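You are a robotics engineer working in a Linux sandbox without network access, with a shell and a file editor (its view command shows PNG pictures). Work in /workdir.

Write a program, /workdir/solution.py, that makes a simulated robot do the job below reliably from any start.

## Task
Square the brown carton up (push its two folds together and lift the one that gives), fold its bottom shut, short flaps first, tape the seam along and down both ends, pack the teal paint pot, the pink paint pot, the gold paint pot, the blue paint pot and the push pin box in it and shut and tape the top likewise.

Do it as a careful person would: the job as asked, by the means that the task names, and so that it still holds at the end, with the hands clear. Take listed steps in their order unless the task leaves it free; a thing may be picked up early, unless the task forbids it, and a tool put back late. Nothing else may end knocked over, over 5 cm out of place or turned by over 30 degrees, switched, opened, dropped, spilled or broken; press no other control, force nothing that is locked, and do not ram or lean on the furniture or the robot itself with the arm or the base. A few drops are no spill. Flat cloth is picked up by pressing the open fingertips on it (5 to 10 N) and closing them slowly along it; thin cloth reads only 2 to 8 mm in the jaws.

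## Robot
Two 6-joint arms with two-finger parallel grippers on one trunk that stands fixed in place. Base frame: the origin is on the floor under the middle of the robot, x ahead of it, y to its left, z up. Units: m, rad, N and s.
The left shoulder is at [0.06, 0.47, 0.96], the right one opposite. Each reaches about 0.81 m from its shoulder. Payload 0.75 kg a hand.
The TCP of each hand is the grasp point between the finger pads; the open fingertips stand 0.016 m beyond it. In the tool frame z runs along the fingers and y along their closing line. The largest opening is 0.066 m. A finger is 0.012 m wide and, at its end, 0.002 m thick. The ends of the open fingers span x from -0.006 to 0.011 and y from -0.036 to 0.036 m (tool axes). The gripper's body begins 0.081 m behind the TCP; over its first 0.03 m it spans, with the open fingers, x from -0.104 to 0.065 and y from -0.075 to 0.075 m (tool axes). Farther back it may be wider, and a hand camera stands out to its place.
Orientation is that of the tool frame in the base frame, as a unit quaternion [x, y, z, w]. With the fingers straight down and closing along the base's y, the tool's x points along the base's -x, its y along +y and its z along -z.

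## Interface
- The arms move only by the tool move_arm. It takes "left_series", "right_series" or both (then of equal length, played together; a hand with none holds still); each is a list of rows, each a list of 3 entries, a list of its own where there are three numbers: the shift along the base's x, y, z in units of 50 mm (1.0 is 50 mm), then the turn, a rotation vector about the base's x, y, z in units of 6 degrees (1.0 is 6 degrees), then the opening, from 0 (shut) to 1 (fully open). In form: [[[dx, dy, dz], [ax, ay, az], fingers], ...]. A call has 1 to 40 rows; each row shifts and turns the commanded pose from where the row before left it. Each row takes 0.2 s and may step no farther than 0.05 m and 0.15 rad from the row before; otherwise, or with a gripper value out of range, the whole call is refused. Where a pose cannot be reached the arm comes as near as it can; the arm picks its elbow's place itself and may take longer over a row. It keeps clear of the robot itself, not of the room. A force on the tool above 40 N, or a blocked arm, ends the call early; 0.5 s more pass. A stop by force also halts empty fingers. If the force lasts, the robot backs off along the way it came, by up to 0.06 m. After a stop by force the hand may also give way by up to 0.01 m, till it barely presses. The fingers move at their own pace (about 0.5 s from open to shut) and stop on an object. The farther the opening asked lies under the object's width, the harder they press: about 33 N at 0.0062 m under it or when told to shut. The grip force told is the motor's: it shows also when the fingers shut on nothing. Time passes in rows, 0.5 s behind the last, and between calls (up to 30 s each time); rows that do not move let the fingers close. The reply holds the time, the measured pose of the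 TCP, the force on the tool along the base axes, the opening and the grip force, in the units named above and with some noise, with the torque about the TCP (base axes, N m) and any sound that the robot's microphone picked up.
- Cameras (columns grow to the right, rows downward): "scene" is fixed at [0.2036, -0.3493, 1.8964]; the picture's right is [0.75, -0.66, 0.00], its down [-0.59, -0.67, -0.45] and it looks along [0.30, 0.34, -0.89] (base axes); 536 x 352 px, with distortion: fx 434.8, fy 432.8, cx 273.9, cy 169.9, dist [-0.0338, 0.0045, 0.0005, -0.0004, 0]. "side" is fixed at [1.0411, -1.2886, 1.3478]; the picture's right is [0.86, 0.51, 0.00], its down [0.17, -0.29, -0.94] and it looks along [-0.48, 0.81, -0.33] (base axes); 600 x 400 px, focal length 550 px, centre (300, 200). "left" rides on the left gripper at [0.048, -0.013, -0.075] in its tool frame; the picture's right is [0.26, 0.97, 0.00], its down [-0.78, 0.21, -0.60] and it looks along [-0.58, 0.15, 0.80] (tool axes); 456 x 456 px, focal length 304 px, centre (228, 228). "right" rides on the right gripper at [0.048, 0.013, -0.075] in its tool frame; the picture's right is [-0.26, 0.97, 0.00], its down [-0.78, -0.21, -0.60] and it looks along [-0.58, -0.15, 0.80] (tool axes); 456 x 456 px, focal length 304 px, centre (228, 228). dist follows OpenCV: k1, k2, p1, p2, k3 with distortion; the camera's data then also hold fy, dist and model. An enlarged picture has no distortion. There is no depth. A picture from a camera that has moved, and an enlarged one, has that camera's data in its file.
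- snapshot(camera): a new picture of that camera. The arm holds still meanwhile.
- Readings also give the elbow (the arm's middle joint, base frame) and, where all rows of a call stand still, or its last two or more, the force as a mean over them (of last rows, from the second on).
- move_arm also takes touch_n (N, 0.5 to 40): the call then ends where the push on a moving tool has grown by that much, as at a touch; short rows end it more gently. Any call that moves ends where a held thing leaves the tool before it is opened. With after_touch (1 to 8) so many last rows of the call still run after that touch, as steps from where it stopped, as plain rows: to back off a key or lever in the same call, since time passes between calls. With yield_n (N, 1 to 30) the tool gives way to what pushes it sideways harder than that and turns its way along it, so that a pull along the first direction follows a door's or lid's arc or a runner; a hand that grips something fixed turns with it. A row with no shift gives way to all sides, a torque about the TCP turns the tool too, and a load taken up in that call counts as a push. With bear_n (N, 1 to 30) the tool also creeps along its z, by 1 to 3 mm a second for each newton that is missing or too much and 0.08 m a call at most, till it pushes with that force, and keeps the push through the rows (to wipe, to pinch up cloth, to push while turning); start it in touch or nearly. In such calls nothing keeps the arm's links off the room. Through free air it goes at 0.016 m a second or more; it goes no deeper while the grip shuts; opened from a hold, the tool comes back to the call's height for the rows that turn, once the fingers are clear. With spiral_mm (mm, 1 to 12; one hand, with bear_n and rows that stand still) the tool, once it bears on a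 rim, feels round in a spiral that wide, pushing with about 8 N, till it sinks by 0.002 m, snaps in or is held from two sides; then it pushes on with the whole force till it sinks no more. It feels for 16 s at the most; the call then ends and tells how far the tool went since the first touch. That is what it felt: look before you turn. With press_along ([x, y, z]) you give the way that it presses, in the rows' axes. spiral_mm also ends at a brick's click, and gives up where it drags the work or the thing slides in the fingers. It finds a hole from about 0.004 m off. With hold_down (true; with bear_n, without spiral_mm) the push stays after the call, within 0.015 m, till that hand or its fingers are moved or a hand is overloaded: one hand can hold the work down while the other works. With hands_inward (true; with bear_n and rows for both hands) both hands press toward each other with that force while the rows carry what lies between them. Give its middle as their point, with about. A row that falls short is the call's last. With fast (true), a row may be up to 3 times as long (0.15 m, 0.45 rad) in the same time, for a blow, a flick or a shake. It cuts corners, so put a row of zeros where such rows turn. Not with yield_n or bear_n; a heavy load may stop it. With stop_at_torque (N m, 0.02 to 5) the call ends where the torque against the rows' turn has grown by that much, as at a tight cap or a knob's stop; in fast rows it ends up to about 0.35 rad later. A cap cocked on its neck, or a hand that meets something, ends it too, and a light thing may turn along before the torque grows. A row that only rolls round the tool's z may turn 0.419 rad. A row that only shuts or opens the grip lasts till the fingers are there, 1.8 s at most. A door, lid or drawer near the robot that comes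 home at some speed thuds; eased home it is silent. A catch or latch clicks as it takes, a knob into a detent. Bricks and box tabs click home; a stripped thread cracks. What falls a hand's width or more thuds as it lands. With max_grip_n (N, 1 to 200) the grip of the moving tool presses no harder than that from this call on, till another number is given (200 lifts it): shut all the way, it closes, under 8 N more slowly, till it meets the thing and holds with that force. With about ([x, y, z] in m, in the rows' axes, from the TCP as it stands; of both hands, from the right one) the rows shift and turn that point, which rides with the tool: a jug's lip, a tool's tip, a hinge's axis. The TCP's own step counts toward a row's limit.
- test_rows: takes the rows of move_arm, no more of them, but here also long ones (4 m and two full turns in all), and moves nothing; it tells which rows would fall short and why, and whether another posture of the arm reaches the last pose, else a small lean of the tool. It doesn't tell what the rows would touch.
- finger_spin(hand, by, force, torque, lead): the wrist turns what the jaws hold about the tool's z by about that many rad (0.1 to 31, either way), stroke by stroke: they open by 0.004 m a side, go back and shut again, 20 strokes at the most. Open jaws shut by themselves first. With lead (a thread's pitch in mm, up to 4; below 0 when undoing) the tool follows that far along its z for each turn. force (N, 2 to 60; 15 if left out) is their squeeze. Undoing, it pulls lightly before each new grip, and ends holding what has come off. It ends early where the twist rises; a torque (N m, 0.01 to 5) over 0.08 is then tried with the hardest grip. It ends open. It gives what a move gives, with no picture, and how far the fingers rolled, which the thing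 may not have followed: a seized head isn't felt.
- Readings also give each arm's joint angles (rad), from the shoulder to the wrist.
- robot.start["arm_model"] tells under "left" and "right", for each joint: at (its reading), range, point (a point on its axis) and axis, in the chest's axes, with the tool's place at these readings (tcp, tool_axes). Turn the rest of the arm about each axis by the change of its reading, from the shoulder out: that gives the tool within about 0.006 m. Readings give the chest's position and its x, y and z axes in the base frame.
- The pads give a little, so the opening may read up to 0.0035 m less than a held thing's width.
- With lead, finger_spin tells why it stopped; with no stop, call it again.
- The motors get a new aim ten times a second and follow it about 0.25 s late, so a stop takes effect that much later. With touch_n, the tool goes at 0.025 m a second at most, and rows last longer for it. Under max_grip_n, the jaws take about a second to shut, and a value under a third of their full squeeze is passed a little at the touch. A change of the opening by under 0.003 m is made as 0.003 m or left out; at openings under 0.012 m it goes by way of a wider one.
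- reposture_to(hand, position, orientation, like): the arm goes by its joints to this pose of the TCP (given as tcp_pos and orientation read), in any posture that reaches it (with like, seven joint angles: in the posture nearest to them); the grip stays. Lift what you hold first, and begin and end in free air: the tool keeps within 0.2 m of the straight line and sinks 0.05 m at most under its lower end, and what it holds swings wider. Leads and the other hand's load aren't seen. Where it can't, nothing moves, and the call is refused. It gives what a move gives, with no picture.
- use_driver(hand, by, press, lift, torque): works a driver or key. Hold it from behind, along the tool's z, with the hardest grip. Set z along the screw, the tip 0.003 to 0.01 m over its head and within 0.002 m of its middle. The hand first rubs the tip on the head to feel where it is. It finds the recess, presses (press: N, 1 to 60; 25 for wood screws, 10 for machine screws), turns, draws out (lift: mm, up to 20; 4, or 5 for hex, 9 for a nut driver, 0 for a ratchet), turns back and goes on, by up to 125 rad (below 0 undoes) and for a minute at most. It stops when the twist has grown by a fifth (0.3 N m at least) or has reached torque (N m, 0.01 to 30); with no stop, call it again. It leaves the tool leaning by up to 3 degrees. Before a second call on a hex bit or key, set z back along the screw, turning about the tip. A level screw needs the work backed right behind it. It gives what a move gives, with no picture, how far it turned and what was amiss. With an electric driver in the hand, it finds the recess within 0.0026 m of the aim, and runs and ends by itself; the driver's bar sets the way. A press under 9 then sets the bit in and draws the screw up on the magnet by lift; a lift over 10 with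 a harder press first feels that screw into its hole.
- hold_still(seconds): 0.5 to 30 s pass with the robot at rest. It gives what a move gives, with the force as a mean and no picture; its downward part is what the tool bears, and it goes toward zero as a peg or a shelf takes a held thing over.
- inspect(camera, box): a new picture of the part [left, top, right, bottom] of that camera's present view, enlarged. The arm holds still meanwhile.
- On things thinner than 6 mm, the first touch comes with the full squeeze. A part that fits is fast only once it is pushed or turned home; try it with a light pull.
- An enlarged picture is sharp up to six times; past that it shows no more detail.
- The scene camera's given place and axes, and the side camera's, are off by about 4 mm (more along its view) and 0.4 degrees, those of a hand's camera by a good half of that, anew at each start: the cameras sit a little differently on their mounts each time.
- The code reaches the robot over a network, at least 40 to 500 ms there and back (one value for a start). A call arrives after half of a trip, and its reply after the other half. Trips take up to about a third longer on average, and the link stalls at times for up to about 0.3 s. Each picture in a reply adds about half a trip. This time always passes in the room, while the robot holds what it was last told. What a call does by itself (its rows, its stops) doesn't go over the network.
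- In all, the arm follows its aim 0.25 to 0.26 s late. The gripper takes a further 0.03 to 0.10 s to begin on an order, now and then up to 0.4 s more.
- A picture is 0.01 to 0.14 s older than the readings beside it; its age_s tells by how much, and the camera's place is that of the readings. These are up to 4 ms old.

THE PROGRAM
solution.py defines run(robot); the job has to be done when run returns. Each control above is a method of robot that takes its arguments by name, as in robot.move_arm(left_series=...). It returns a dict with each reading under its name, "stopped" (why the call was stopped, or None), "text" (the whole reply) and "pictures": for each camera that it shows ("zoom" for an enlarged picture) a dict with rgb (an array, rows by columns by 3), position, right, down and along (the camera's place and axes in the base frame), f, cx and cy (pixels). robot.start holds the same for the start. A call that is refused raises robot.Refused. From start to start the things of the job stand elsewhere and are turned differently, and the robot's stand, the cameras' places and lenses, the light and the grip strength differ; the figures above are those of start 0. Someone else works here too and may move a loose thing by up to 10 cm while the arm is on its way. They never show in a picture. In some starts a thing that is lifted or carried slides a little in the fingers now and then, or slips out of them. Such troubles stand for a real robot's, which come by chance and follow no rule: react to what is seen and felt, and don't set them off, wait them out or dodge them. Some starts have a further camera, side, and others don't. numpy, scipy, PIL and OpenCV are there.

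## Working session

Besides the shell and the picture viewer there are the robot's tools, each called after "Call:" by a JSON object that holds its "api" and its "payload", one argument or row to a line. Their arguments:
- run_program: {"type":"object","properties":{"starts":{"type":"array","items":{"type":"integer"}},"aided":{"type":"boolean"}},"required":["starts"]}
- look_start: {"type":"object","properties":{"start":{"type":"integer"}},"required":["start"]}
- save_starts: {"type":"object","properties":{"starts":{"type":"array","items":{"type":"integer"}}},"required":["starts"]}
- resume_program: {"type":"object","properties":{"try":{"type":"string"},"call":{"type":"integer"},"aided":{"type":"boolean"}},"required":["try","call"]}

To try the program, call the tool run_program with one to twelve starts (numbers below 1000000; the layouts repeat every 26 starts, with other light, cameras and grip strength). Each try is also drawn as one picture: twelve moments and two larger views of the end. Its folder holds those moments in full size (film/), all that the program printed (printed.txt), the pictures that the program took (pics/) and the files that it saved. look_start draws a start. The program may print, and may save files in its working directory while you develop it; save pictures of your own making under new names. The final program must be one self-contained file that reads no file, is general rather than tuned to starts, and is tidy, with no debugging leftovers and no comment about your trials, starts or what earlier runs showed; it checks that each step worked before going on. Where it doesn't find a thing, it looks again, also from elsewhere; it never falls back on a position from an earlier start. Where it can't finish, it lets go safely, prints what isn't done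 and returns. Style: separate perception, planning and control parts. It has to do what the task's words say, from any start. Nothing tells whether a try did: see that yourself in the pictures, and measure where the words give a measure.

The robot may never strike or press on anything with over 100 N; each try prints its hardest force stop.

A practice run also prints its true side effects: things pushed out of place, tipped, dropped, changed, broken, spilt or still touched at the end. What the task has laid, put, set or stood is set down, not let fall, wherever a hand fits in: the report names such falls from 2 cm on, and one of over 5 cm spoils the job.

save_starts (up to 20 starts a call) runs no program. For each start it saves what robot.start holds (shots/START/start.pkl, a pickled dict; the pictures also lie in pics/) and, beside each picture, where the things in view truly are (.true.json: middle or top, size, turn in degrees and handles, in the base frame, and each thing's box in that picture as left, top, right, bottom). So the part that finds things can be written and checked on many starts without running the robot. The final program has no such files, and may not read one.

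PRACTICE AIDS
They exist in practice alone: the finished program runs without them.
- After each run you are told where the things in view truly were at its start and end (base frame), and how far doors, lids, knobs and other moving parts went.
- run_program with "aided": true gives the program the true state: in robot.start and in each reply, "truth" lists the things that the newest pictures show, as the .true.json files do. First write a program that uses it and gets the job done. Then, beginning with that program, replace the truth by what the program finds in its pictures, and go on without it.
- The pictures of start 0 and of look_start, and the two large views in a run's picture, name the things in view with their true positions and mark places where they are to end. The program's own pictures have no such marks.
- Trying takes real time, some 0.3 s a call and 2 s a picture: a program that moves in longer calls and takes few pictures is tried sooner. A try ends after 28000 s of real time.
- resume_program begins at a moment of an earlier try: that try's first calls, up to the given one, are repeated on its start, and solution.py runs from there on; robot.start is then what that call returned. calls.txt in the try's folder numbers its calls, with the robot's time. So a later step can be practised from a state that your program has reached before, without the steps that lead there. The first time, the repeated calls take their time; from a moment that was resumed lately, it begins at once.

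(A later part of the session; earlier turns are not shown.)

```bash
cd /workdir; wc -l src/*.py dev/harness.py; cat src/a_geometry.py src/b_things.py
```

```text
  263 src/a_geometry.py
  129 src/b_things.py
  184 src/c_vision.py
  105 src/d_finding.py
  214 src/e_planning.py
  149 src/f_steps.py
  228 src/g_control.py
  163 src/h_worker.py
   86 src/i_items.py
  134 src/j_job.py
   85 dev/harness.py
 1740 total
import copy
import itertools
import math
from math import radians as rad

import cv2
import numpy as np
from scipy.spatial.transform import Rotation

# ======================================================================================
# Geometry
# ======================================================================================

EX, EY, UP = np.eye(3)
HANDS = ("left", "right")


class Trouble(Exception):
    """A step did not work, or cannot be done."""


def vec(*numbers):
    return np.array(numbers, float)


def degrees(*span):
    return np.radians(np.arange(*span))


def unit(v):
    return np.asarray(v, float) / np.linalg.norm(v)


def level(v):
    """The horizontal part of a vector."""
    return vec(v[0], v[1], 0.0)


def heading(azimuth):
    return vec(math.cos(azimuth), math.sin(azimuth), 0)


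def wrap(angle):
    return (angle + np.pi) % (2 * np.pi) - np.pi


def turn(rotvec):
    """Rotation matrix of a rotation vector."""
    return cv2.Rodrigues(np.asarray(rotvec, float))[0]


def rotvec_of(matrix):
    return Rotation.from_matrix(matrix).as_rotvec()


def turn_about(axis, angles):
    """Rotation matrices about the x, y or z axis (0, 1, 2) for an array of angles."""
    angles = np.asarray(angles, float)
    i, j = (axis + 1) % 3, (axis + 2) % 3
    out = np.zeros(angles.shape + (3, 3))
    out[..., axis, axis] = 1
    out[..., i, i] = out[..., j, j] = np.cos(angles)
    out[..., j, i] = np.sin(angles)
    out[..., i, j] = -np.sin(angles)
    return out


def tool_axes(fingers, closing):
    """Tool orientation with the fingers along one way, closing as nearly as can be along another."""
    z = unit(fingers)
    y = unit(closing - z * (closing @ z))
    return np.column_stack([np.cross(y, z), y, z])


class Pose:
    """A position p and an orientation R. `a @ b` chains poses, `a(points)` maps points."""

    def __init__(self, p=(0, 0, 0), R=np.eye(3)):
        self.p, self.R = np.array(p, float), np.array(R, float)

    @staticmethod
    def on_level(x, y, z, yaw):
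        return Pose((x, y, z), turn_about(2, yaw))

    @property
    def yaw(self):
        return math.atan2(self.R[1, 0], self.R[0, 0])

    def __matmul__(self, other):
        return Pose(self(other.p), self.R @ other.R)

    def __call__(self, points):
        return np.asarray(points, float) @ self.R.T + self.p

    def inverse(self):
        return Pose(-self.R.T @ self.p, self.R.T)

    def shifted(self, by):
        return Pose(self.p + by, self.R)

    def turned(self, rotvec, about=None):
        about = self.p if about is None else about
        R = turn(rotvec)
        return Pose(about + R @ (self.p - about), R @ self.R)

    def gap_to(self, other):
        """The shift and the rotation vector that lead from this pose to the other, as six numbers."""
        return np.r_[other.p - self.p, rotvec_of(other.R @ self.R.T)]

    def moved(self, gap):
        return Pose(self.p + gap[:3], turn(gap[3:]) @ self.R)


class Box:
    """A cuboid, or the drum round its z axis: the pose of its middle, its half sizes and its colour's name."""

    def __init__(self, name, pose, half, colour=None, drum=False):
        self.name, self.pose, self.half, self.colour, self.drum = name, pose, np.array(half, float), colour, drum

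    @staticmethod
    def between(name, frame, low, high, colour=None, drum=False):
        low, high = np.array(low, float), np.array(high, float)
        return Box(name, Pose(frame((low + high) / 2), frame.R), np.abs(high - low) / 2, colour, drum)


class Boxes:
    """Many cuboids, for distances and lines of sight."""

    def __init__(self, boxes):
        self.list = list(boxes)
        self.p = np.array([b.pose.p for b in self.list]).reshape(-1, 3)
        self.R = np.array([b.pose.R for b in self.list]).reshape(-1, 3, 3)
        self.half = np.array([b.half for b in self.list]).reshape(-1, 3)
        self.drum = np.array([b.drum for b in self.list], bool)

    def local(self, points):
        """The points in each box's own frame: (..., boxes, 3)."""
        flat = points.reshape(-1, 3) @ self.R.transpose(1, 0, 2).reshape(3, -1)
        return flat.reshape(points.shape[:-1] + (-1, 3)) - np.einsum("bi,bij->bj", self.p, self.R)

    def distance(self, points):
        """Signed distance from each point to each box: (..., boxes)."""
        over = np.abs(self.local(points))
        over[..., self.drum, 0] = np.hypot(over[..., self.drum, 0], over[..., self.drum, 1])
        over[..., self.drum, 1] = -1
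        over -= self.half
        outside = np.maximum(over, 0)
        return np.sqrt(np.einsum("...i,...i", outside, outside)) + np.minimum(over.max(-1), 0)

    def pierced(self, eye, points):
        """Where each line from the eye through a point enters each box, as a share of the way (inf: nowhere)."""
        start = self.local(eye)
        way = self.local(points) - start
        way[np.abs(way) < 1e-9] = 1e-9
        a, b = (-self.half - start) / way, (self.half - start) / way
        enter, leave = np.minimum(a, b), np.maximum(a, b)
        from_axis, flat = start[self.drum, :2], way[..., self.drum, :2]
        middle = -(from_axis * flat).sum(-1) / (flat ** 2).sum(-1)
        spare = self.half[self.drum, 0] ** 2 - ((from_axis + middle[..., None] * flat) ** 2).sum(-1)
        chord = np.sqrt(np.maximum(spare, 0) / (flat ** 2).sum(-1))
        enter[..., self.drum, :2], leave[..., self.drum, :2] = (middle - chord)[..., None], (middle + chord)[..., None]
        enter, leave = enter.max(-1), leave.min(-1)
        return np.where((enter < leave) & (leave > 0), enter, np.inf)


# ======================================================================================
# The robot's build
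# ======================================================================================

SHOULDER = {"left": vec(0.06, 0.47, 0.96), "right": vec(0.06, -0.47, 0.96)}
UPPER_ARM, FOREARM, HAND_LENGTH = vec(0.06, 0, 0.30), 0.30, 0.20
JOINT_AXES = (2, 1, 1, 2, 1, 2)
SAFE_LOW, SAFE_HIGH = vec(-2.0, -1.5, 0.42, -3.0, 0.25, -3.02), vec(2.0, 1.17, 2.75, 3.0, 2.15, 3.02)
FULL_OPENING = 0.066
FINGERTIP = 0.015
DECK = Box.between("deck", Pose(), (-0.35, -0.8, 0.75), (0.18, 0.8, 0.833))


def finger_balls(opening):
    """Balls (x, y, z, radius) in the tool frame that fill the two fingers."""
    balls = []
    for depth in (0.003, 0.012, 0.024, 0.038, 0.054, 0.070, 0.086):
        radius = min(max(0.002, 0.001 + 0.21 * depth), 0.015)
        across = min(0.006 + 0.34 * depth, 0.030) - radius
        for side, x in itertools.product((-1, 1), (-across, 0, across)):
            balls.append((x + 0.002, side * (opening / 2 + radius * 0.8), FINGERTIP - depth, radius))
    return np.array(balls)


FINGER_BALLS = len(finger_balls(0))
PALM_BALLS = np.array(
    [(x, y, -0.093, 0.016) for x in (-0.022, 0.016) for y in np.linspace(-0.062, 0.062, 6)]
    + [(0, 0, -0.128, 0.038), (0, 0, -0.165, 0.036), (0, 0, -0.2, 0.04), (0.048, 0, -0.087, 0.02)]
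    + [(-0.088, y, z, 0.026) for y in (-0.007, 0.007) for z in (-0.114, -0.128)] + [(-0.05, 0, -0.14, 0.024)])
FOREARM_BALLS = np.array([(0, 0, 0.05 * (i + 1), r) for i, r in enumerate((0.05, 0.035, 0.035, 0.046, 0.048))])
UPPER_ARM_BALLS = np.array([(0, 0, z, 0.045) for z in (0.08, 0.15, 0.22, 0.29)] + [(0.06, 0, 0.3, 0.065)])
NO_LOAD = np.zeros((0, 4))


def joint_margin(q):
    """How far the joints keep inside their range, and from the stretched arm and the straight wrist."""
    return np.minimum(q - SAFE_LOW, SAFE_HIGH - q).min(-1)


class Linkage:
    """One arm's geometry. `error` holds how far its joints' zeros (6), its shoulder (3) and its camera (6) are off."""

    DOUBT = np.r_[0.012, 0.008, 0.008, 0.04, 0.025, 0.04, [0.004] * 3, [0.0025] * 3, [0.004] * 3]

    def __init__(self, hand, error=np.zeros(15)):
        self.zero, self.shoulder, self.camera_error = error[:6], SHOULDER[hand] + error[6:9], error[9:]

    def chain(self, q):
        """For joint readings (..., 6): the orientation behind each joint, and the elbow, the wrist and the TCP."""
        q = q + self.zero
        frames = list(itertools.accumulate((turn_about(a, q[..., i]) for i, a in enumerate(JOINT_AXES)), np.matmul))
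        elbow = self.shoulder + frames[1] @ UPPER_ARM
        wrist = elbow + frames[2][..., 2] * FOREARM
        return frames, elbow, wrist, wrist + frames[5][..., 2] * HAND_LENGTH

    def pose(self, q):
        frames, _, _, tcp = self.chain(q)
        return Pose(tcp, frames[5])

    def joints(self, poses):
        """Joint readings (n, 6) for poses, elbow up and wrist bent the usual way; NaN where out of reach."""
        R = np.array([pose.R for pose in poses])
        x, y, z = (np.array([pose.p for pose in poses]) - R[..., 2] * HAND_LENGTH - self.shoulder).T
        upper, crank = math.hypot(UPPER_ARM[0], UPPER_ARM[2]), math.atan2(UPPER_ARM[0], UPPER_ARM[2])
        cosine = (x * x + y * y + z * z - upper ** 2 - FOREARM ** 2) / (2 * upper * FOREARM)
        bend = np.arccos(np.where(np.abs(cosine) <= 1, cosine, np.nan))
        waist = np.arctan2(y, x)
        lift = np.arctan2(np.hypot(x, y), z) - np.arctan2(FOREARM * np.sin(bend), upper + FOREARM * cosine)
        M = np.swapaxes(turn_about(2, waist) @ turn_about(1, lift + bend), -1, -2) @ R
        return wrap(np.column_stack([waist, lift - crank, bend + crank, np.arctan2(M[:, 1, 2], M[:, 0, 2]),
                                     np.arccos(np.clip(M[:, 2, 2], -1, 1)), np.arctan2(M[:, 2, 1], -M[:, 2, 0])]) - self.zero)

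    def track(self, poses):
        """Joint readings along a row of poses, or None where the arm cannot follow it in one sweep."""
        q = self.joints(poses)
        return q if joint_margin(q).min() >= 0 and np.abs(np.diff(q, axis=0)).max(initial=0) < 2.5 else None

    def balls(self, q, opening, load=NO_LOAD):
        """Middles (..., n, 3) and radii (n) of balls that fill the fingers, a load, the palm and the arm, in order."""
        frames, elbow, _, tcp = self.chain(q)
        parts = [(np.vstack([finger_balls(opening), load, PALM_BALLS]), frames[5], tcp),
                 (FOREARM_BALLS, frames[2], elbow), (UPPER_ARM_BALLS, frames[1], self.shoulder)]
        middles = [balls[:, :3] @ np.swapaxes(R, -1, -2) + origin[..., None, :] for balls, R, origin in parts]
        return np.concatenate(middles, -2), np.concatenate([balls[:, 3] for balls, _, _ in parts])

    def torques(self, q, force, place=None, joints=6):
        """The torques about the first so many joints of a force that acts at a place, or at the TCP."""
        frames, elbow, wrist, tcp = self.chain(q)
        levers = (tcp if place is None else place) - np.array([self.shoulder, self.shoulder, elbow, wrist, wrist, wrist])
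        axes = np.array([frame[:, axis] for frame, axis in zip(frames, JOINT_AXES)])
        return (axes * np.cross(levers, force)).sum(1) * (np.arange(6) < joints)

    def sag(self, q):
        """How far the soft joints give under the arm's own weight."""
        _, elbow, wrist, tcp = self.chain(q)
        weights = ((7.8, 0.7 * elbow + 0.3 * self.shoulder, 2), (7.2, 0.37 * elbow + 0.63 * wrist, 3),
                   (6.4, 0.55 * wrist + 0.45 * tcp, 5))
        return sum(self.torques(q, -UP * newtons, *where) for newtons, *where in weights) * (0, 0.0029, 0.0029, 0.017, 0.009, 0)


# ======================================================================================
# The things of the job
# ======================================================================================

USUAL_TABLE = 0.74                  # a first guess of the table's height
BOARD = 0.0034                      # thickness of the card
HALF_LENGTH, HALF_WIDTH = 0.105, 0.075
LONG_HINGE, SHORT_HINGE = 0.048, 0.044
FLAP, SLOT = 0.076, 0.003
WALLS = ("front", "right", "back", "left")
LONG_WALLS, SHORT_WALLS = ("front", "back"), ("left", "right")
BOTTOM, TOP = 1, -1

POTS = ("teal paint pot", "pink paint pot", "gold paint pot", "blue paint pot")
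PINS, GUN, LEAFLET, CARTON = "push pin box", "tape gun", "leaflet", "carton"
ITEMS = POTS + (PINS,)
GUN_MIDDLE, ROLLER, ROLLER_RADIUS = 0.029, vec(0.1415, -0.0505, 0), 0.012
LEAN = Pose(R=turn_about(1, 0.49))


def drum(x, y, radius, low, high, colour=None):
    return Box.between(None, Pose(), (x - radius, y - radius, low), (x + radius, y + radius, high), colour, True)


def cuboid(low, high, colour=None, frame=Pose()):
    return Box.between(None, frame, low, high, colour)


SHAPES = {name: [drum(0, 0, 0.0255, 0.027, 0.0395, name.split()[0]), drum(0, 0, 0.024, 0, 0.027)] for name in POTS}
SHAPES[PINS] = [cuboid((-0.025, -0.0375, 0), (0.025, 0.0375, 0.034), "purple")]
SHAPES[GUN] = [cuboid((-0.154, -0.030, -0.016), (-0.0226, -0.008, 0.016), "red"),
               drum(0.0373, 0.0102, 0.0525, -0.023, 0.025, "tape"), drum(0.0373, 0.0102, 0.034, 0.024, 0.028, "hub"),
               drum(*ROLLER[:2], ROLLER_RADIUS, -0.025, 0.025), cuboid((-0.025, -0.055, -GUN_MIDDLE), (0.14, 0.0, -0.025))]
SHAPES[LEAFLET] = [cuboid((0, -0.21, 0), (0.002, 0.21, 0.1), "print", LEAN),
                   cuboid((0, -0.21, 0.1), (0.002, 0.21, 0.304), None, LEAN),
                   cuboid((0.004, -0.21, 0), (0.06, 0.21, 0.25), None, LEAN), cuboid((0.1, -0.21, 0), (0.193, 0.21, 0.17))]


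class Thing:
    """A loose thing of one of the known shapes."""

    def __init__(self, name, pose):
        self.name, self.pose = name, pose

    def changed(self, pose):
        return Thing(self.name, pose)

    def slid(self, x, y, angle):
        return self.changed(self.pose.moved(vec(x, y, 0, 0, 0, angle)))

    def spread(self, shift, angle):
        """How far each of the six numbers of its pose may be off, if it has slid and turned on the table by so much."""
        return vec(shift, shift, 0, 0, 0, angle * (self.name not in POTS))

    def boxes(self):
        return [Box(self.name, self.pose @ part.pose, part.half, part.colour, part.drum) for part in SHAPES[self.name]]


class Carton(Thing):
    """Four walls and eight flaps. Its frame lies in its middle, x along the long walls, z from top to bottom.

    `corner` is the angle between the front and the left wall; a flap's angle is 0 in line with its wall
    and a right angle when shut. Flaps are named (wall, end), the end being BOTTOM or TOP.
    """

    def __init__(self, pose, corner, flaps=None):
        super().__init__(CARTON, pose)
        self.corner = corner
        self.flaps = dict(flaps or {(wall, end): 0.0 for wall in WALLS for end in (-1, 1)})

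    def changed(self, pose=None, corner=None, flaps=None):
        """Lying, it keeps its front wall on the table when its corner changes."""
        pose, corner = pose or self.pose, self.corner if corner is None else corner
        if abs(pose.R[2, 2]) < 0.5:
            pose = pose @ Pose((heading(corner) - heading(self.corner)) * HALF_WIDTH)
        return Carton(pose, corner, {**self.flaps, **(flaps or {})})

    @property
    def upper_end(self):
        return BOTTOM if self.pose.R[2, 2] > 0 else TOP

    def wall_frame(self, wall):
        """In the middle of a wall's inner face: x along it, y inward, z toward the bottom."""
        slant = heading(self.corner)
        middle, yaw = {"front": (-slant * HALF_WIDTH, 0), "back": (slant * HALF_WIDTH, np.pi),
                           "right": (EX * HALF_LENGTH, self.corner),
                           "left": (-EX * HALF_LENGTH, self.corner + np.pi)}[wall]
        return self.pose @ Pose.on_level(*middle, yaw)

    def flap_frame(self, wall, end, angle=None):
        """In the middle of a flap's hinge: x along the hinge, y toward its inner face, `end` * z along the flap."""
        angle = self.flaps[wall, end] if angle is None else angle
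        hinge = LONG_HINGE if wall in LONG_WALLS else SHORT_HINGE
        return self.wall_frame(wall) @ Pose((0, -BOARD / 2, end * hinge), turn_about(0, -end * angle))

    def boxes(self):
        out = []
        for wall in WALLS:
            half, hinge = (HALF_LENGTH, LONG_HINGE) if wall in LONG_WALLS else (HALF_WIDTH, SHORT_HINGE)
            out.append(Box.between(wall, self.wall_frame(wall), (-half, -BOARD, -hinge), (half, 0, hinge), "card"))
            for end in (-1, 1):
                out.append(Box.between((wall, end), self.flap_frame(wall, end), (SLOT - half, -BOARD / 2, 0),
                                       (half - SLOT, BOARD / 2, end * FLAP), "card"))
        return out


def sprung_back(angle):
    """The angle that a crease keeps after it was bent so far."""
    return math.copysign(0.65 * max(abs(angle) - rad(11), 0), angle)


def flat_carton(x, y, yaw, table, corner=rad(2)):
    """The carton lying on its front wall, whose middle is at x, y; yaw is the way from its left to its right fold."""
    front = Pose.on_level(x, y, table + BOARD, yaw) @ Pose(R=turn_about(0, np.pi / 2))
    return Carton(front @ Pose(heading(corner) * HALF_WIDTH), corner)


def as_delivered(name, table):
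    """A thing in the state in which it awaits the robot, put at the origin."""
    if name == CARTON:
        return flat_carton(0, 0, rad(-90), table)
    return Thing(name, Pose((0, 0, table + GUN_MIDDLE * (name == GUN))))


def standing_carton(x, y, yaw, table, corner=np.pi / 2):
    """The carton standing bottom up on its open top flaps."""
    return Carton(Pose.on_level(x, y, table + LONG_HINGE + FLAP, yaw), corner)
```

```bash
cd /workdir; cat src/f_steps.py src/g_control.py
```

```text
# ======================================================================================
# Planning: the hands' ways for each step
# ======================================================================================

FLAT_PLACE = (0.445, 0.10, rad(-96))        # x, y and yaw of the carton while it is squared,
STAND_PLACE = (0.42, -0.02, rad(-90))       # while it is stood up or turned over,
FOLD_PLACE = (0.405, -0.02, rad(-58))       # while its first flaps are folded,
WORK_PLACE = (0.41, -0.05, rad(-35))        # and while it is shut and taped
WORK_SPACE = [cuboid((0.2, -0.21, 0), (0.62, 0.27, 1)), cuboid((0.38, -0.25, 0), (0.54, 0.34, 1)), drum(*WORK_PLACE[:2], 0.2, 0, 1)]
SQUARING = np.radians([2, 8, 16, 28, 42, 56, 70, 86])
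HUNG_CORNER = rad(35)
FOLD_OPENING, RAISE_OPENING, PINCH_OPENING = 0.046, 0.056, 0.04


def leaning(toward, angle):
    """The way down, leant toward a level direction."""
    return -UP * math.cos(angle) + toward * math.sin(angle)


def fingertips(point, axes):
    """The tool's pose with the middle of its fingertips at a point."""
    return Pose(point - axes[:, 2] * FINGERTIP, axes)


def backed(pose, by):
    return pose.shifted(-pose.R[:, 2] * by)


def pokes(leans=(0, 15, 30)):
    """Orientations of the tool for pressing down with shut fingers, each with its cost."""
    for lean in leans:
        for azimuth, roll in itertools.product(degrees(0, 360, 45) if lean else (0,), degrees(0, 180, 45)):
            yield lean / 60, tool_axes(leaning(heading(azimuth), rad(lean)), heading(roll))


def grasp_ways(thing, lean):
    """Ways to take a pot or the pin box by its sides, with the fingers leant by so much."""
    height = 0.022 if thing.name == PINS else 0.030
    for azimuth in thing.pose.yaw + (vec(-90, 90) * rad(1) if thing.name == PINS else degrees(0, 360, 15)):
        grip = Pose(thing.pose.p + UP * height, tool_axes(leaning(heading(azimuth), lean), heading(azimuth + np.pi / 2)))
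        yield 0, [backed(grip, 0.075), grip]


def free_spots(thing, hand, obstacles, keep_clear):
    """Places on the table, nearest first, where a thing is out of the way and can be taken from straight above."""
    spots = level_grid((0.33, -0.62), (0.62, 0.62), thing.pose.p[2], 0.025).reshape(-1, 3)
    middles = spots + UP * 0.02
    reach = np.linalg.norm((spots - SHOULDER[hand])[:, :2], axis=1)
    spots = spots[(reach < 0.56) & (Boxes(obstacles).distance(middles).min(1) > 0.075)
                  & (Boxes(keep_clear).distance(middles).min(1) > 0.05)]
    return spots[np.linalg.norm(spots - thing.pose.p, axis=1).argsort()]


def shifting_ways(thing, grip, spots, obstacles):
    """Ways to carry a thing from where it is gripped to one of some spots: just clear of the table where they are free."""
    lines = thing.pose.p + UP * 0.02 + (spots - thing.pose.p) * np.linspace(0.2, 1, 12)[:, None, None]
    free = Boxes(obstacles).distance(lines).min((0, 2)) > 0.04
    for lift, chosen in ((0.009, spots[free][:25]), (0.048, spots[:10])):
        for spot, angle in itertools.product(chosen, np.radians((0, -35, 35, -70, 70))):
            end = grip.turned(UP * angle, thing.pose.p).shifted(spot - thing.pose.p)
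            cost = np.linalg.norm(spot - thing.pose.p) * 4 + abs(angle) / 4 + lift * 30
            yield cost, [grip.shifted(UP * lift), end.shifted(UP * lift), end, backed(end, 0.06)]


def sliding_ways(carton, goal, hand):
    """Ways to press on the flat carton and to take it along to its goal."""
    start = carton.wall_frame("front")
    spot = vec(-0.055 if hand == "left" else 0.2, BOARD, 0)
    gap = start.gap_to(goal.wall_frame("front"))
    for cost, axes in pokes():
        poses = [fingertips(start.moved(gap * share)(spot), axes) for share in np.linspace(0, 1, 5)]
        yield cost, [poses[0].shifted(UP * 0.1)] + poses + [poses[-1].shifted(UP * 0.05)]


def fold_way(carton, hand, slant):
    """A hand's way at its fold of the flat carton: above it, beside it, then against it at each angle of SQUARING."""
    front = carton.wall_frame("front")
    across, foot = front.R[:, 0], front.p - UP * BOARD
    inward, poses = across if hand == "left" else -across, []
    for corner in SQUARING:
        if hand == "left":
            tilt, fold = max(rad(11), corner - rad(38)), foot - across * (HALF_LENGTH + BOARD * math.sin(corner))
        else:
            tilt, fold = slant, foot + across * (HALF_LENGTH + 0.151 * math.cos(corner) + BOARD * math.sin(corner))
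            fold = fold + UP * max(0.151 * math.sin(corner) - 0.008, 0)
        tip = fold - inward * 0.006 * math.cos(tilt) + UP * 0.006 * math.sin(tilt)
        poses.append(fingertips(tip, tool_axes(leaning(inward, tilt), np.cross(UP, inward))))
    beside = poses[0].shifted(-inward * 0.008)
    return [beside.shifted(UP * 0.09), beside] + poses


def raising_ways(carton):
    """Ways to pinch the lying carton's upper bottom flap, to let the carton hang level and to stand it up."""
    flap = carton.flap_frame("back", BOTTOM, 0)
    hung = standing_carton(*STAND_PLACE, carton.wall_frame("front").p[2] - BOARD, HUNG_CORNER).flap_frame("back", BOTTOM, 0)
    for pitch, yaw in itertools.product((38, 42, 46, 50), (20, 28, 36)):
        grip = Pose((0.03, 0, 0.054), turn_about(1, -rad(yaw)) @ tool_axes(-UP, EY))
        pinch = (flap @ grip).turned(flap.R[:, 0] * rad(pitch))
        end, inward = hung @ grip, hung.R[:, 1]
        lift = UP * 0.17 + level(end.p - pinch.p) * 0.4
        yield pitch / 30 + yaw / 150, [backed(pinch, 0.05), pinch, (flap @ grip).shifted(lift),
                                       end.shifted(UP * 0.05 + inward * 0.035), end.shifted(UP * 0.016 + inward * 0.035), end, backed(end, 0.07)]


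def carried(carton, place, bends):
    """The carton's states as it is lifted, bent to some corner angles, carried to a place (x, y, yaw) and set down."""
    states = [carton] + [carton.changed(corner=corner) for corner in bends]
    shift, angle = level(vec(*place) - carton.pose.p), wrap(2 * (place[2] - carton.pose.yaw)) / 2
    states += [states[-1].slid(*(shift * share)[:2], angle * share) for share in np.linspace(0, 1, int(abs(angle) / 0.2) + 2)[1:]]
    return [carton] + [state.changed(state.pose.shifted(UP * 0.012)) for state in states] + states[-1:]


def wall_for(carton, walls, hand):
    """Of two opposite walls, the one on a hand's side."""
    return max(walls, key=lambda wall: carton.wall_frame(wall).p[1] * SHOULDER[hand][1])


def steering_ways(cartons, wall):
    """Ways to pinch a wall's upper flap and to lead the carton through a row of states."""
    end = cartons[0].upper_end
    for lean, aside in itertools.product((0, 12, -12, 24, -24), (0, -0.04, 0.04) if wall in LONG_WALLS else (0,)):
        grip = Pose((aside, 0, end * 0.057), turn_about(1, rad(lean)) @ tool_axes(-UP * end, EY))
        poses = [carton.flap_frame(wall, end, 0) @ grip for carton in cartons]
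        yield abs(lean) / 50 + abs(aside) * 5, [poses[0].shifted(UP * 0.07)] + poses + [poses[-1].shifted(UP * 0.055)]


def folding_ways(carton, wall, angles):
    """Ways for shut fingertips to push an upper flap through some angles, inward or outward; they begin above it."""
    end, side = carton.upper_end, np.sign(angles[-1] - angles[0])
    leans = (26, 12, 40) if side > 0 else (12, 0)
    levers = np.interp(angles, np.radians((0, 45, 90, 140)), (0.063, 0.06, 0.052, 0.042))
    along, inward = carton.flap_frame(wall, end, 0).R.T[:2]
    flaps = [carton.flap_frame(wall, end, angle) for angle in angles]
    for lean, skew, roll in itertools.product(leans, (0, -8, 8, -16, 16, -28, 28), degrees(0, 180, 22.5)):
        poses = []
        for angle, flap, lever in zip(angles, flaps, levers):
            fingers = unit(leaning(inward, min(rad(lean), rad(156) - angle)) + along * math.tan(rad(skew)))
            axes = tool_axes(fingers, along) @ turn_about(2, roll)
            stand_off = BOARD / 2 + np.abs(flap.R[:, 1] @ axes) @ (0.006, 0.002, 0)
            poses.append(fingertips(flap((0, -side * stand_off, end * lever)), axes))
        yield abs(lean - leans[0]) / 60 + abs(skew) / 70, [poses[0].shifted(UP * 0.06)] + poses


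def folding_pushes(carton, wall, angles):
    """The ways to push on a flap at each angle: across it, and toward its hinge too, which keeps the carton down."""
    end, side = carton.upper_end, np.sign(angles[-1] - angles[0])
    return [carton.flap_frame(wall, end, angle).R @ (0, side, -0.6 * end * max(math.cos(angle), 0)) for angle in angles]


# ======================================================================================
# Control: moving the arms and taking pictures
# ======================================================================================

FRICTION = vec(0.0052, 0.0108, 0.0075, 0.0022, 0.0017, 0.006)     # how far each joint trails its command
SOFTNESS = vec(0.010, 0.005, 0.005, 0.017, 0.012, 0.02)           # how far each joint gives, in rad per N m
ROW_SHIFT, ROW_TURN = 0.05, rad(6)
NO_PUSH = np.zeros(3)


class Blocked(Trouble):
    """A move ended early."""


def camera_pose(picture):
    return Pose(picture["position"], np.column_stack([picture["right"], picture["down"], picture["along"]]))


class Arm:
    """One arm: its readings, what it was last told, and how to tell it so that it gets where it should.

    `push` is the force that it is to exert at the point `contact` of the tool. `load` are the balls that fill
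    what it holds, whose `weight` hangs at the point `centre`.
    """

    def __init__(self, hand, start):
        self.hand = hand
        self.nominal = self.linkage = Linkage(hand)
        self.read(start)
        self.mount = self.reading.inverse() @ camera_pose(start["pictures"][hand])
        self.opening = min(self.width, FULL_OPENING)
        self.unload()
        self.rest()

    def unload(self):
        self.load, self.weight, self.centre, self.contact = NO_LOAD, 0.0, np.zeros(3), UP * FINGERTIP

    def read(self, reply):
        side, self.angles = -1 if self.hand == "left" else 1, list(reply[self.hand + "_joint angles"])
        self.q = np.delete(self.angles, 2) * (side, 1, 1, side, 1, side)
        self.reading = Pose(reply[self.hand + "_tcp_pos"], Rotation.from_quat(reply[self.hand + "_orientation"]).as_matrix())
        self.width, self.force = reply[self.hand + "_width"], vec(*reply[self.hand + "_wrist_force"])

    def rest(self):
        """Makes the arm's present place its goal."""
        self.goal, self.driven = self.q, self.q
        self.heading, self.bias, self.push = np.zeros(6), np.zeros(6), NO_PUSH
        self.aim = self.aims_for([self.q], NO_PUSH)[0]

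    @property
    def pose(self):
        return self.linkage.pose(self.q)

    @property
    def target(self):
        return self.linkage.pose(self.goal)

    @property
    def balls(self):
        return self.linkage.balls(self.q, self.width, self.load)

    def missing(self, way):
        """How far the tool trails its goal along a way, and the force that would make up for that."""
        lag = (self.target.p - self.pose.p) @ unit(way)
        return lag, lag / (SOFTNESS @ self.nominal.torques(self.goal, unit(way)) ** 2)

    def aims_for(self, track, push):
        """The poses to command along a joint track while the push changes evenly, allowing for sag and friction."""
        aims = []
        for self.goal, self.push in zip(track, np.linspace(self.push, push, len(track) + 1)[1:]):
            tool = self.nominal.pose(self.goal)
            torques = (self.nominal.torques(self.goal, self.push, tool(self.contact))
                       + self.nominal.torques(self.goal, UP * self.weight, tool(self.centre)))
            driven = self.goal + SOFTNESS * torques
            self.heading, self.driven = np.clip(self.heading + (driven - self.driven) / 0.003, -1, 1), driven
            aims.append(self.nominal.pose(driven - self.nominal.sag(self.goal) + FRICTION * self.heading + self.bias))
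        return aims

    def rows_for(self, aims):
        rows = []
        for aim in aims:
            gap, self.aim = self.aim.gap_to(aim), aim
            rows.append([(gap[:3] / ROW_SHIFT).tolist(), (gap[3:] / ROW_TURN).tolist(), self.opening / FULL_OPENING])
        return rows


class Rig:
    """The robot's two arms and its cameras."""

    def __init__(self, robot):
        self.robot, self.sounds = robot, []
        self.arms = {hand: Arm(hand, robot.start) for hand in HANDS}
        self.left, self.right = (self.arms[hand] for hand in HANDS)
        self.scene, self.scene_error, self.gains = robot.start["pictures"]["scene"], np.zeros(6), {}

    def other(self, arm):
        return self.left if arm is self.right else self.right

    def call(self, name, **arguments):
        try:
            reply = getattr(self.robot, name)(**arguments)
        except self.robot.Refused as refusal:
            raise Trouble(f"{name} was refused: {refusal}")
        for arm in self.arms.values():
            if arm.hand + "_tcp_pos" in reply:
                arm.read(reply)
        self.sounds += [line for line in reply["text"].splitlines() if line.startswith("heard")]
        return reply

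    def anchor(self):
        """Makes the robot's aims known, at the start and after a stop, by sending the arms to where they are."""
        for arm in self.arms.values():
            arm.rest()
            self.call("reposture_to", hand=arm.hand, position=arm.aim.p.tolist(), like=arm.angles,
                      orientation=Rotation.from_matrix(arm.aim.R).as_quat().tolist())

    def play(self, tracks, pushes=None, **options):
        """Plays joint tracks of equal length, one for each arm that moves, ending with the given pushes."""
        aims = {arm: [arm.aim] + arm.aims_for(track, (pushes or {}).get(arm, arm.push)) for arm, track in tracks.items()}
        rows = {arm: [] for arm in aims}
        for i in range(1, len(next(iter(aims.values())))):
            gaps = {arm: poses[i - 1].gap_to(poses[i]) for arm, poses in aims.items()}
            parts = max(len(between(poses[i - 1], poses[i], 0.048, 0.145)) for poses in aims.values())
            for arm, poses in aims.items():
                rows[arm] += arm.rows_for([poses[i - 1].moved(gaps[arm] * (k + 1) / parts) for k in range(parts)])
        for first in range(0, len(next(iter(rows.values()))), 40):
            reply = self.call("move_arm", **{arm.hand + "_series": r[first:first + 40] for arm, r in rows.items()}, **options)
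            short = [f"{key}: {value}" for key, value in reply.items() if "out of reach" in key]
            if reply["stopped"] or short:
                self.anchor()
                raise Blocked(reply["stopped"] or short[0])

    def follow(self, ways, step=0.015, step_angle=0.08, pushes=None):
        """Moves arms together on straight ways through their poses, of which each has equally many."""
        ways = {arm: [arm.target] + list(poses) for arm, poses in ways.items()}
        fine = {arm: [] for arm in ways}
        for i in range(1, len(next(iter(ways.values())))):
            parts = max(len(between(poses[i - 1], poses[i], step, step_angle)) for poses in ways.values())
            for arm, poses in ways.items():
                gap = poses[i - 1].gap_to(poses[i])
                fine[arm] += [poses[i - 1].moved(gap * (k + 1) / parts) for k in range(parts)]
        tracks = {arm: arm.linkage.joints(poses) for arm, poses in fine.items()}
        for arm, track in tracks.items():
            if not (joint_margin(track).min() > -0.035 and np.abs(np.diff([arm.goal, *track], axis=0)).max() < 2.5):
                raise Trouble(f"the {arm.hand} arm cannot follow that way")
        self.play(tracks, pushes)

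    def shift(self, arm, by, step=0.015):
        self.follow({arm: [arm.target.shifted(by)]}, step)

    def press(self, pushes, rows=4):
        """Changes the arms' pushes where they stand."""
        self.play({arm: [arm.goal] * rows for arm in pushes}, pushes)

    def bear(self, pushes, farthest=0.03):
        """Lets arms go on along their pushes until they truly exert them. Gives how far each went."""
        starts = {arm: arm.target.p for arm in pushes}
        self.press(pushes)
        for _ in range(8):
            ahead = {arm: max((arm.pose.p - arm.target.p) @ unit(push), 0) for arm, push in pushes.items()}
            if max(ahead.values()) < 0.0015:
                break
            if any(np.linalg.norm(arm.target.p - start) > farthest for arm, start in starts.items()):
                raise Trouble("a hand met nothing to press on")
            self.follow({arm: [arm.target.shifted(unit(push) * ahead[arm])] for arm, push in pushes.items()}, 0.005)
        return {arm: arm.target.p - start for arm, start in starts.items()}

    def drive(self, poses, ways, most):
        """Moves arms to poses against a resistance, pushing along some ways as hard as it takes. Gives the worst lag."""
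        forces = {arm: np.linalg.norm(arm.push) for arm in poses}
        self.follow({arm: [pose] for arm, pose in poses.items()}, 0.006, pushes={arm: unit(ways[arm]) * forces[arm] for arm in poses})
        for _ in range(4):
            lacks = {arm: arm.missing(ways[arm]) for arm in poses}
            worst = max(abs(lag) for lag, _ in lacks.values())
            changed = {arm: np.clip(forces[arm] + 0.8 * lack, 0, most) for arm, (_, lack) in lacks.items()}
            if worst < 0.0035 or all(abs(changed[arm] - forces[arm]) < 0.5 for arm in poses):
                break
            forces = changed
            self.press({arm: unit(ways[arm]) * forces[arm] for arm in poses}, 3)
        return worst

    def settle(self, *arms, within=0.0015):
        """Corrects arms in free air until they are where they were sent."""
        for _ in range(3):
            gaps = {arm: arm.pose.gap_to(arm.target) * (1, 1, 1, 0.1, 0.1, 0.1) for arm in arms}
            off = [arm for arm in arms if np.abs(gaps[arm]).max() > within]
            if not off:
                return
            for arm in off:
                error = arm.goal - arm.q
                arm.bias = np.clip(arm.bias + error * (error * arm.heading > 0), -0.03, 0.03)
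                arm.heading = np.where(np.abs(error) > 0.002, np.sign(error), arm.heading)
            self.play({arm: [arm.goal] for arm in off})

    def grip(self, openings, force=200):
        """Opens or shuts grippers where they stand."""
        for arm, opening in openings.items():
            arm.opening = opening
        self.play({arm: [arm.goal] * 2 for arm in openings}, max_grip_n=force)

    def wait(self, seconds):
        self.call("hold_still", seconds=seconds)

    def view(self, camera, picture, pose):
        """A view in true colours, with the parts of the robot that may hide things in it."""
        middles, radii = (np.concatenate(part) for part in zip(*(arm.linkage.balls(arm.q, arm.width) for arm in self.arms.values())))
        apart = np.linalg.norm(middles - pose.p, axis=1) > radii + 0.012
        hiding = middles[apart], radii[apart]
        if self.gains.get(camera) is None:
            self.gains[camera] = white_balance(View(picture, pose, hiding))
        return View(picture, pose, hiding, 1.0 if self.gains[camera] is None else self.gains[camera])

    def hand_view(self, arm):
        picture = self.call("snapshot", camera=arm.hand)["pictures"][arm.hand]
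        return self.view(arm.hand, picture, arm.pose @ arm.mount.moved(arm.linkage.camera_error))

    def scene_view(self, middle=None, radius=0.0):
        """The scene camera's whole picture, or an enlarged part round a point."""
        whole = View(self.scene, camera_pose(self.scene).moved(self.scene_error))
        low, high = np.zeros(2), whole.size
        if middle is not None:
            pixel, depth = whole.project(middle)
            reach = max(radius * whole.focal / depth, 30)
            low, high = np.clip(pixel - reach, 0, whole.size - 40), np.clip(pixel + reach, 40, whole.size)
        picture = self.call("inspect", camera="scene", box=[int(v) for v in (*low, *high)])["pictures"]["zoom"]
        return self.view("scene", picture, camera_pose(picture).moved(self.scene_error))
```

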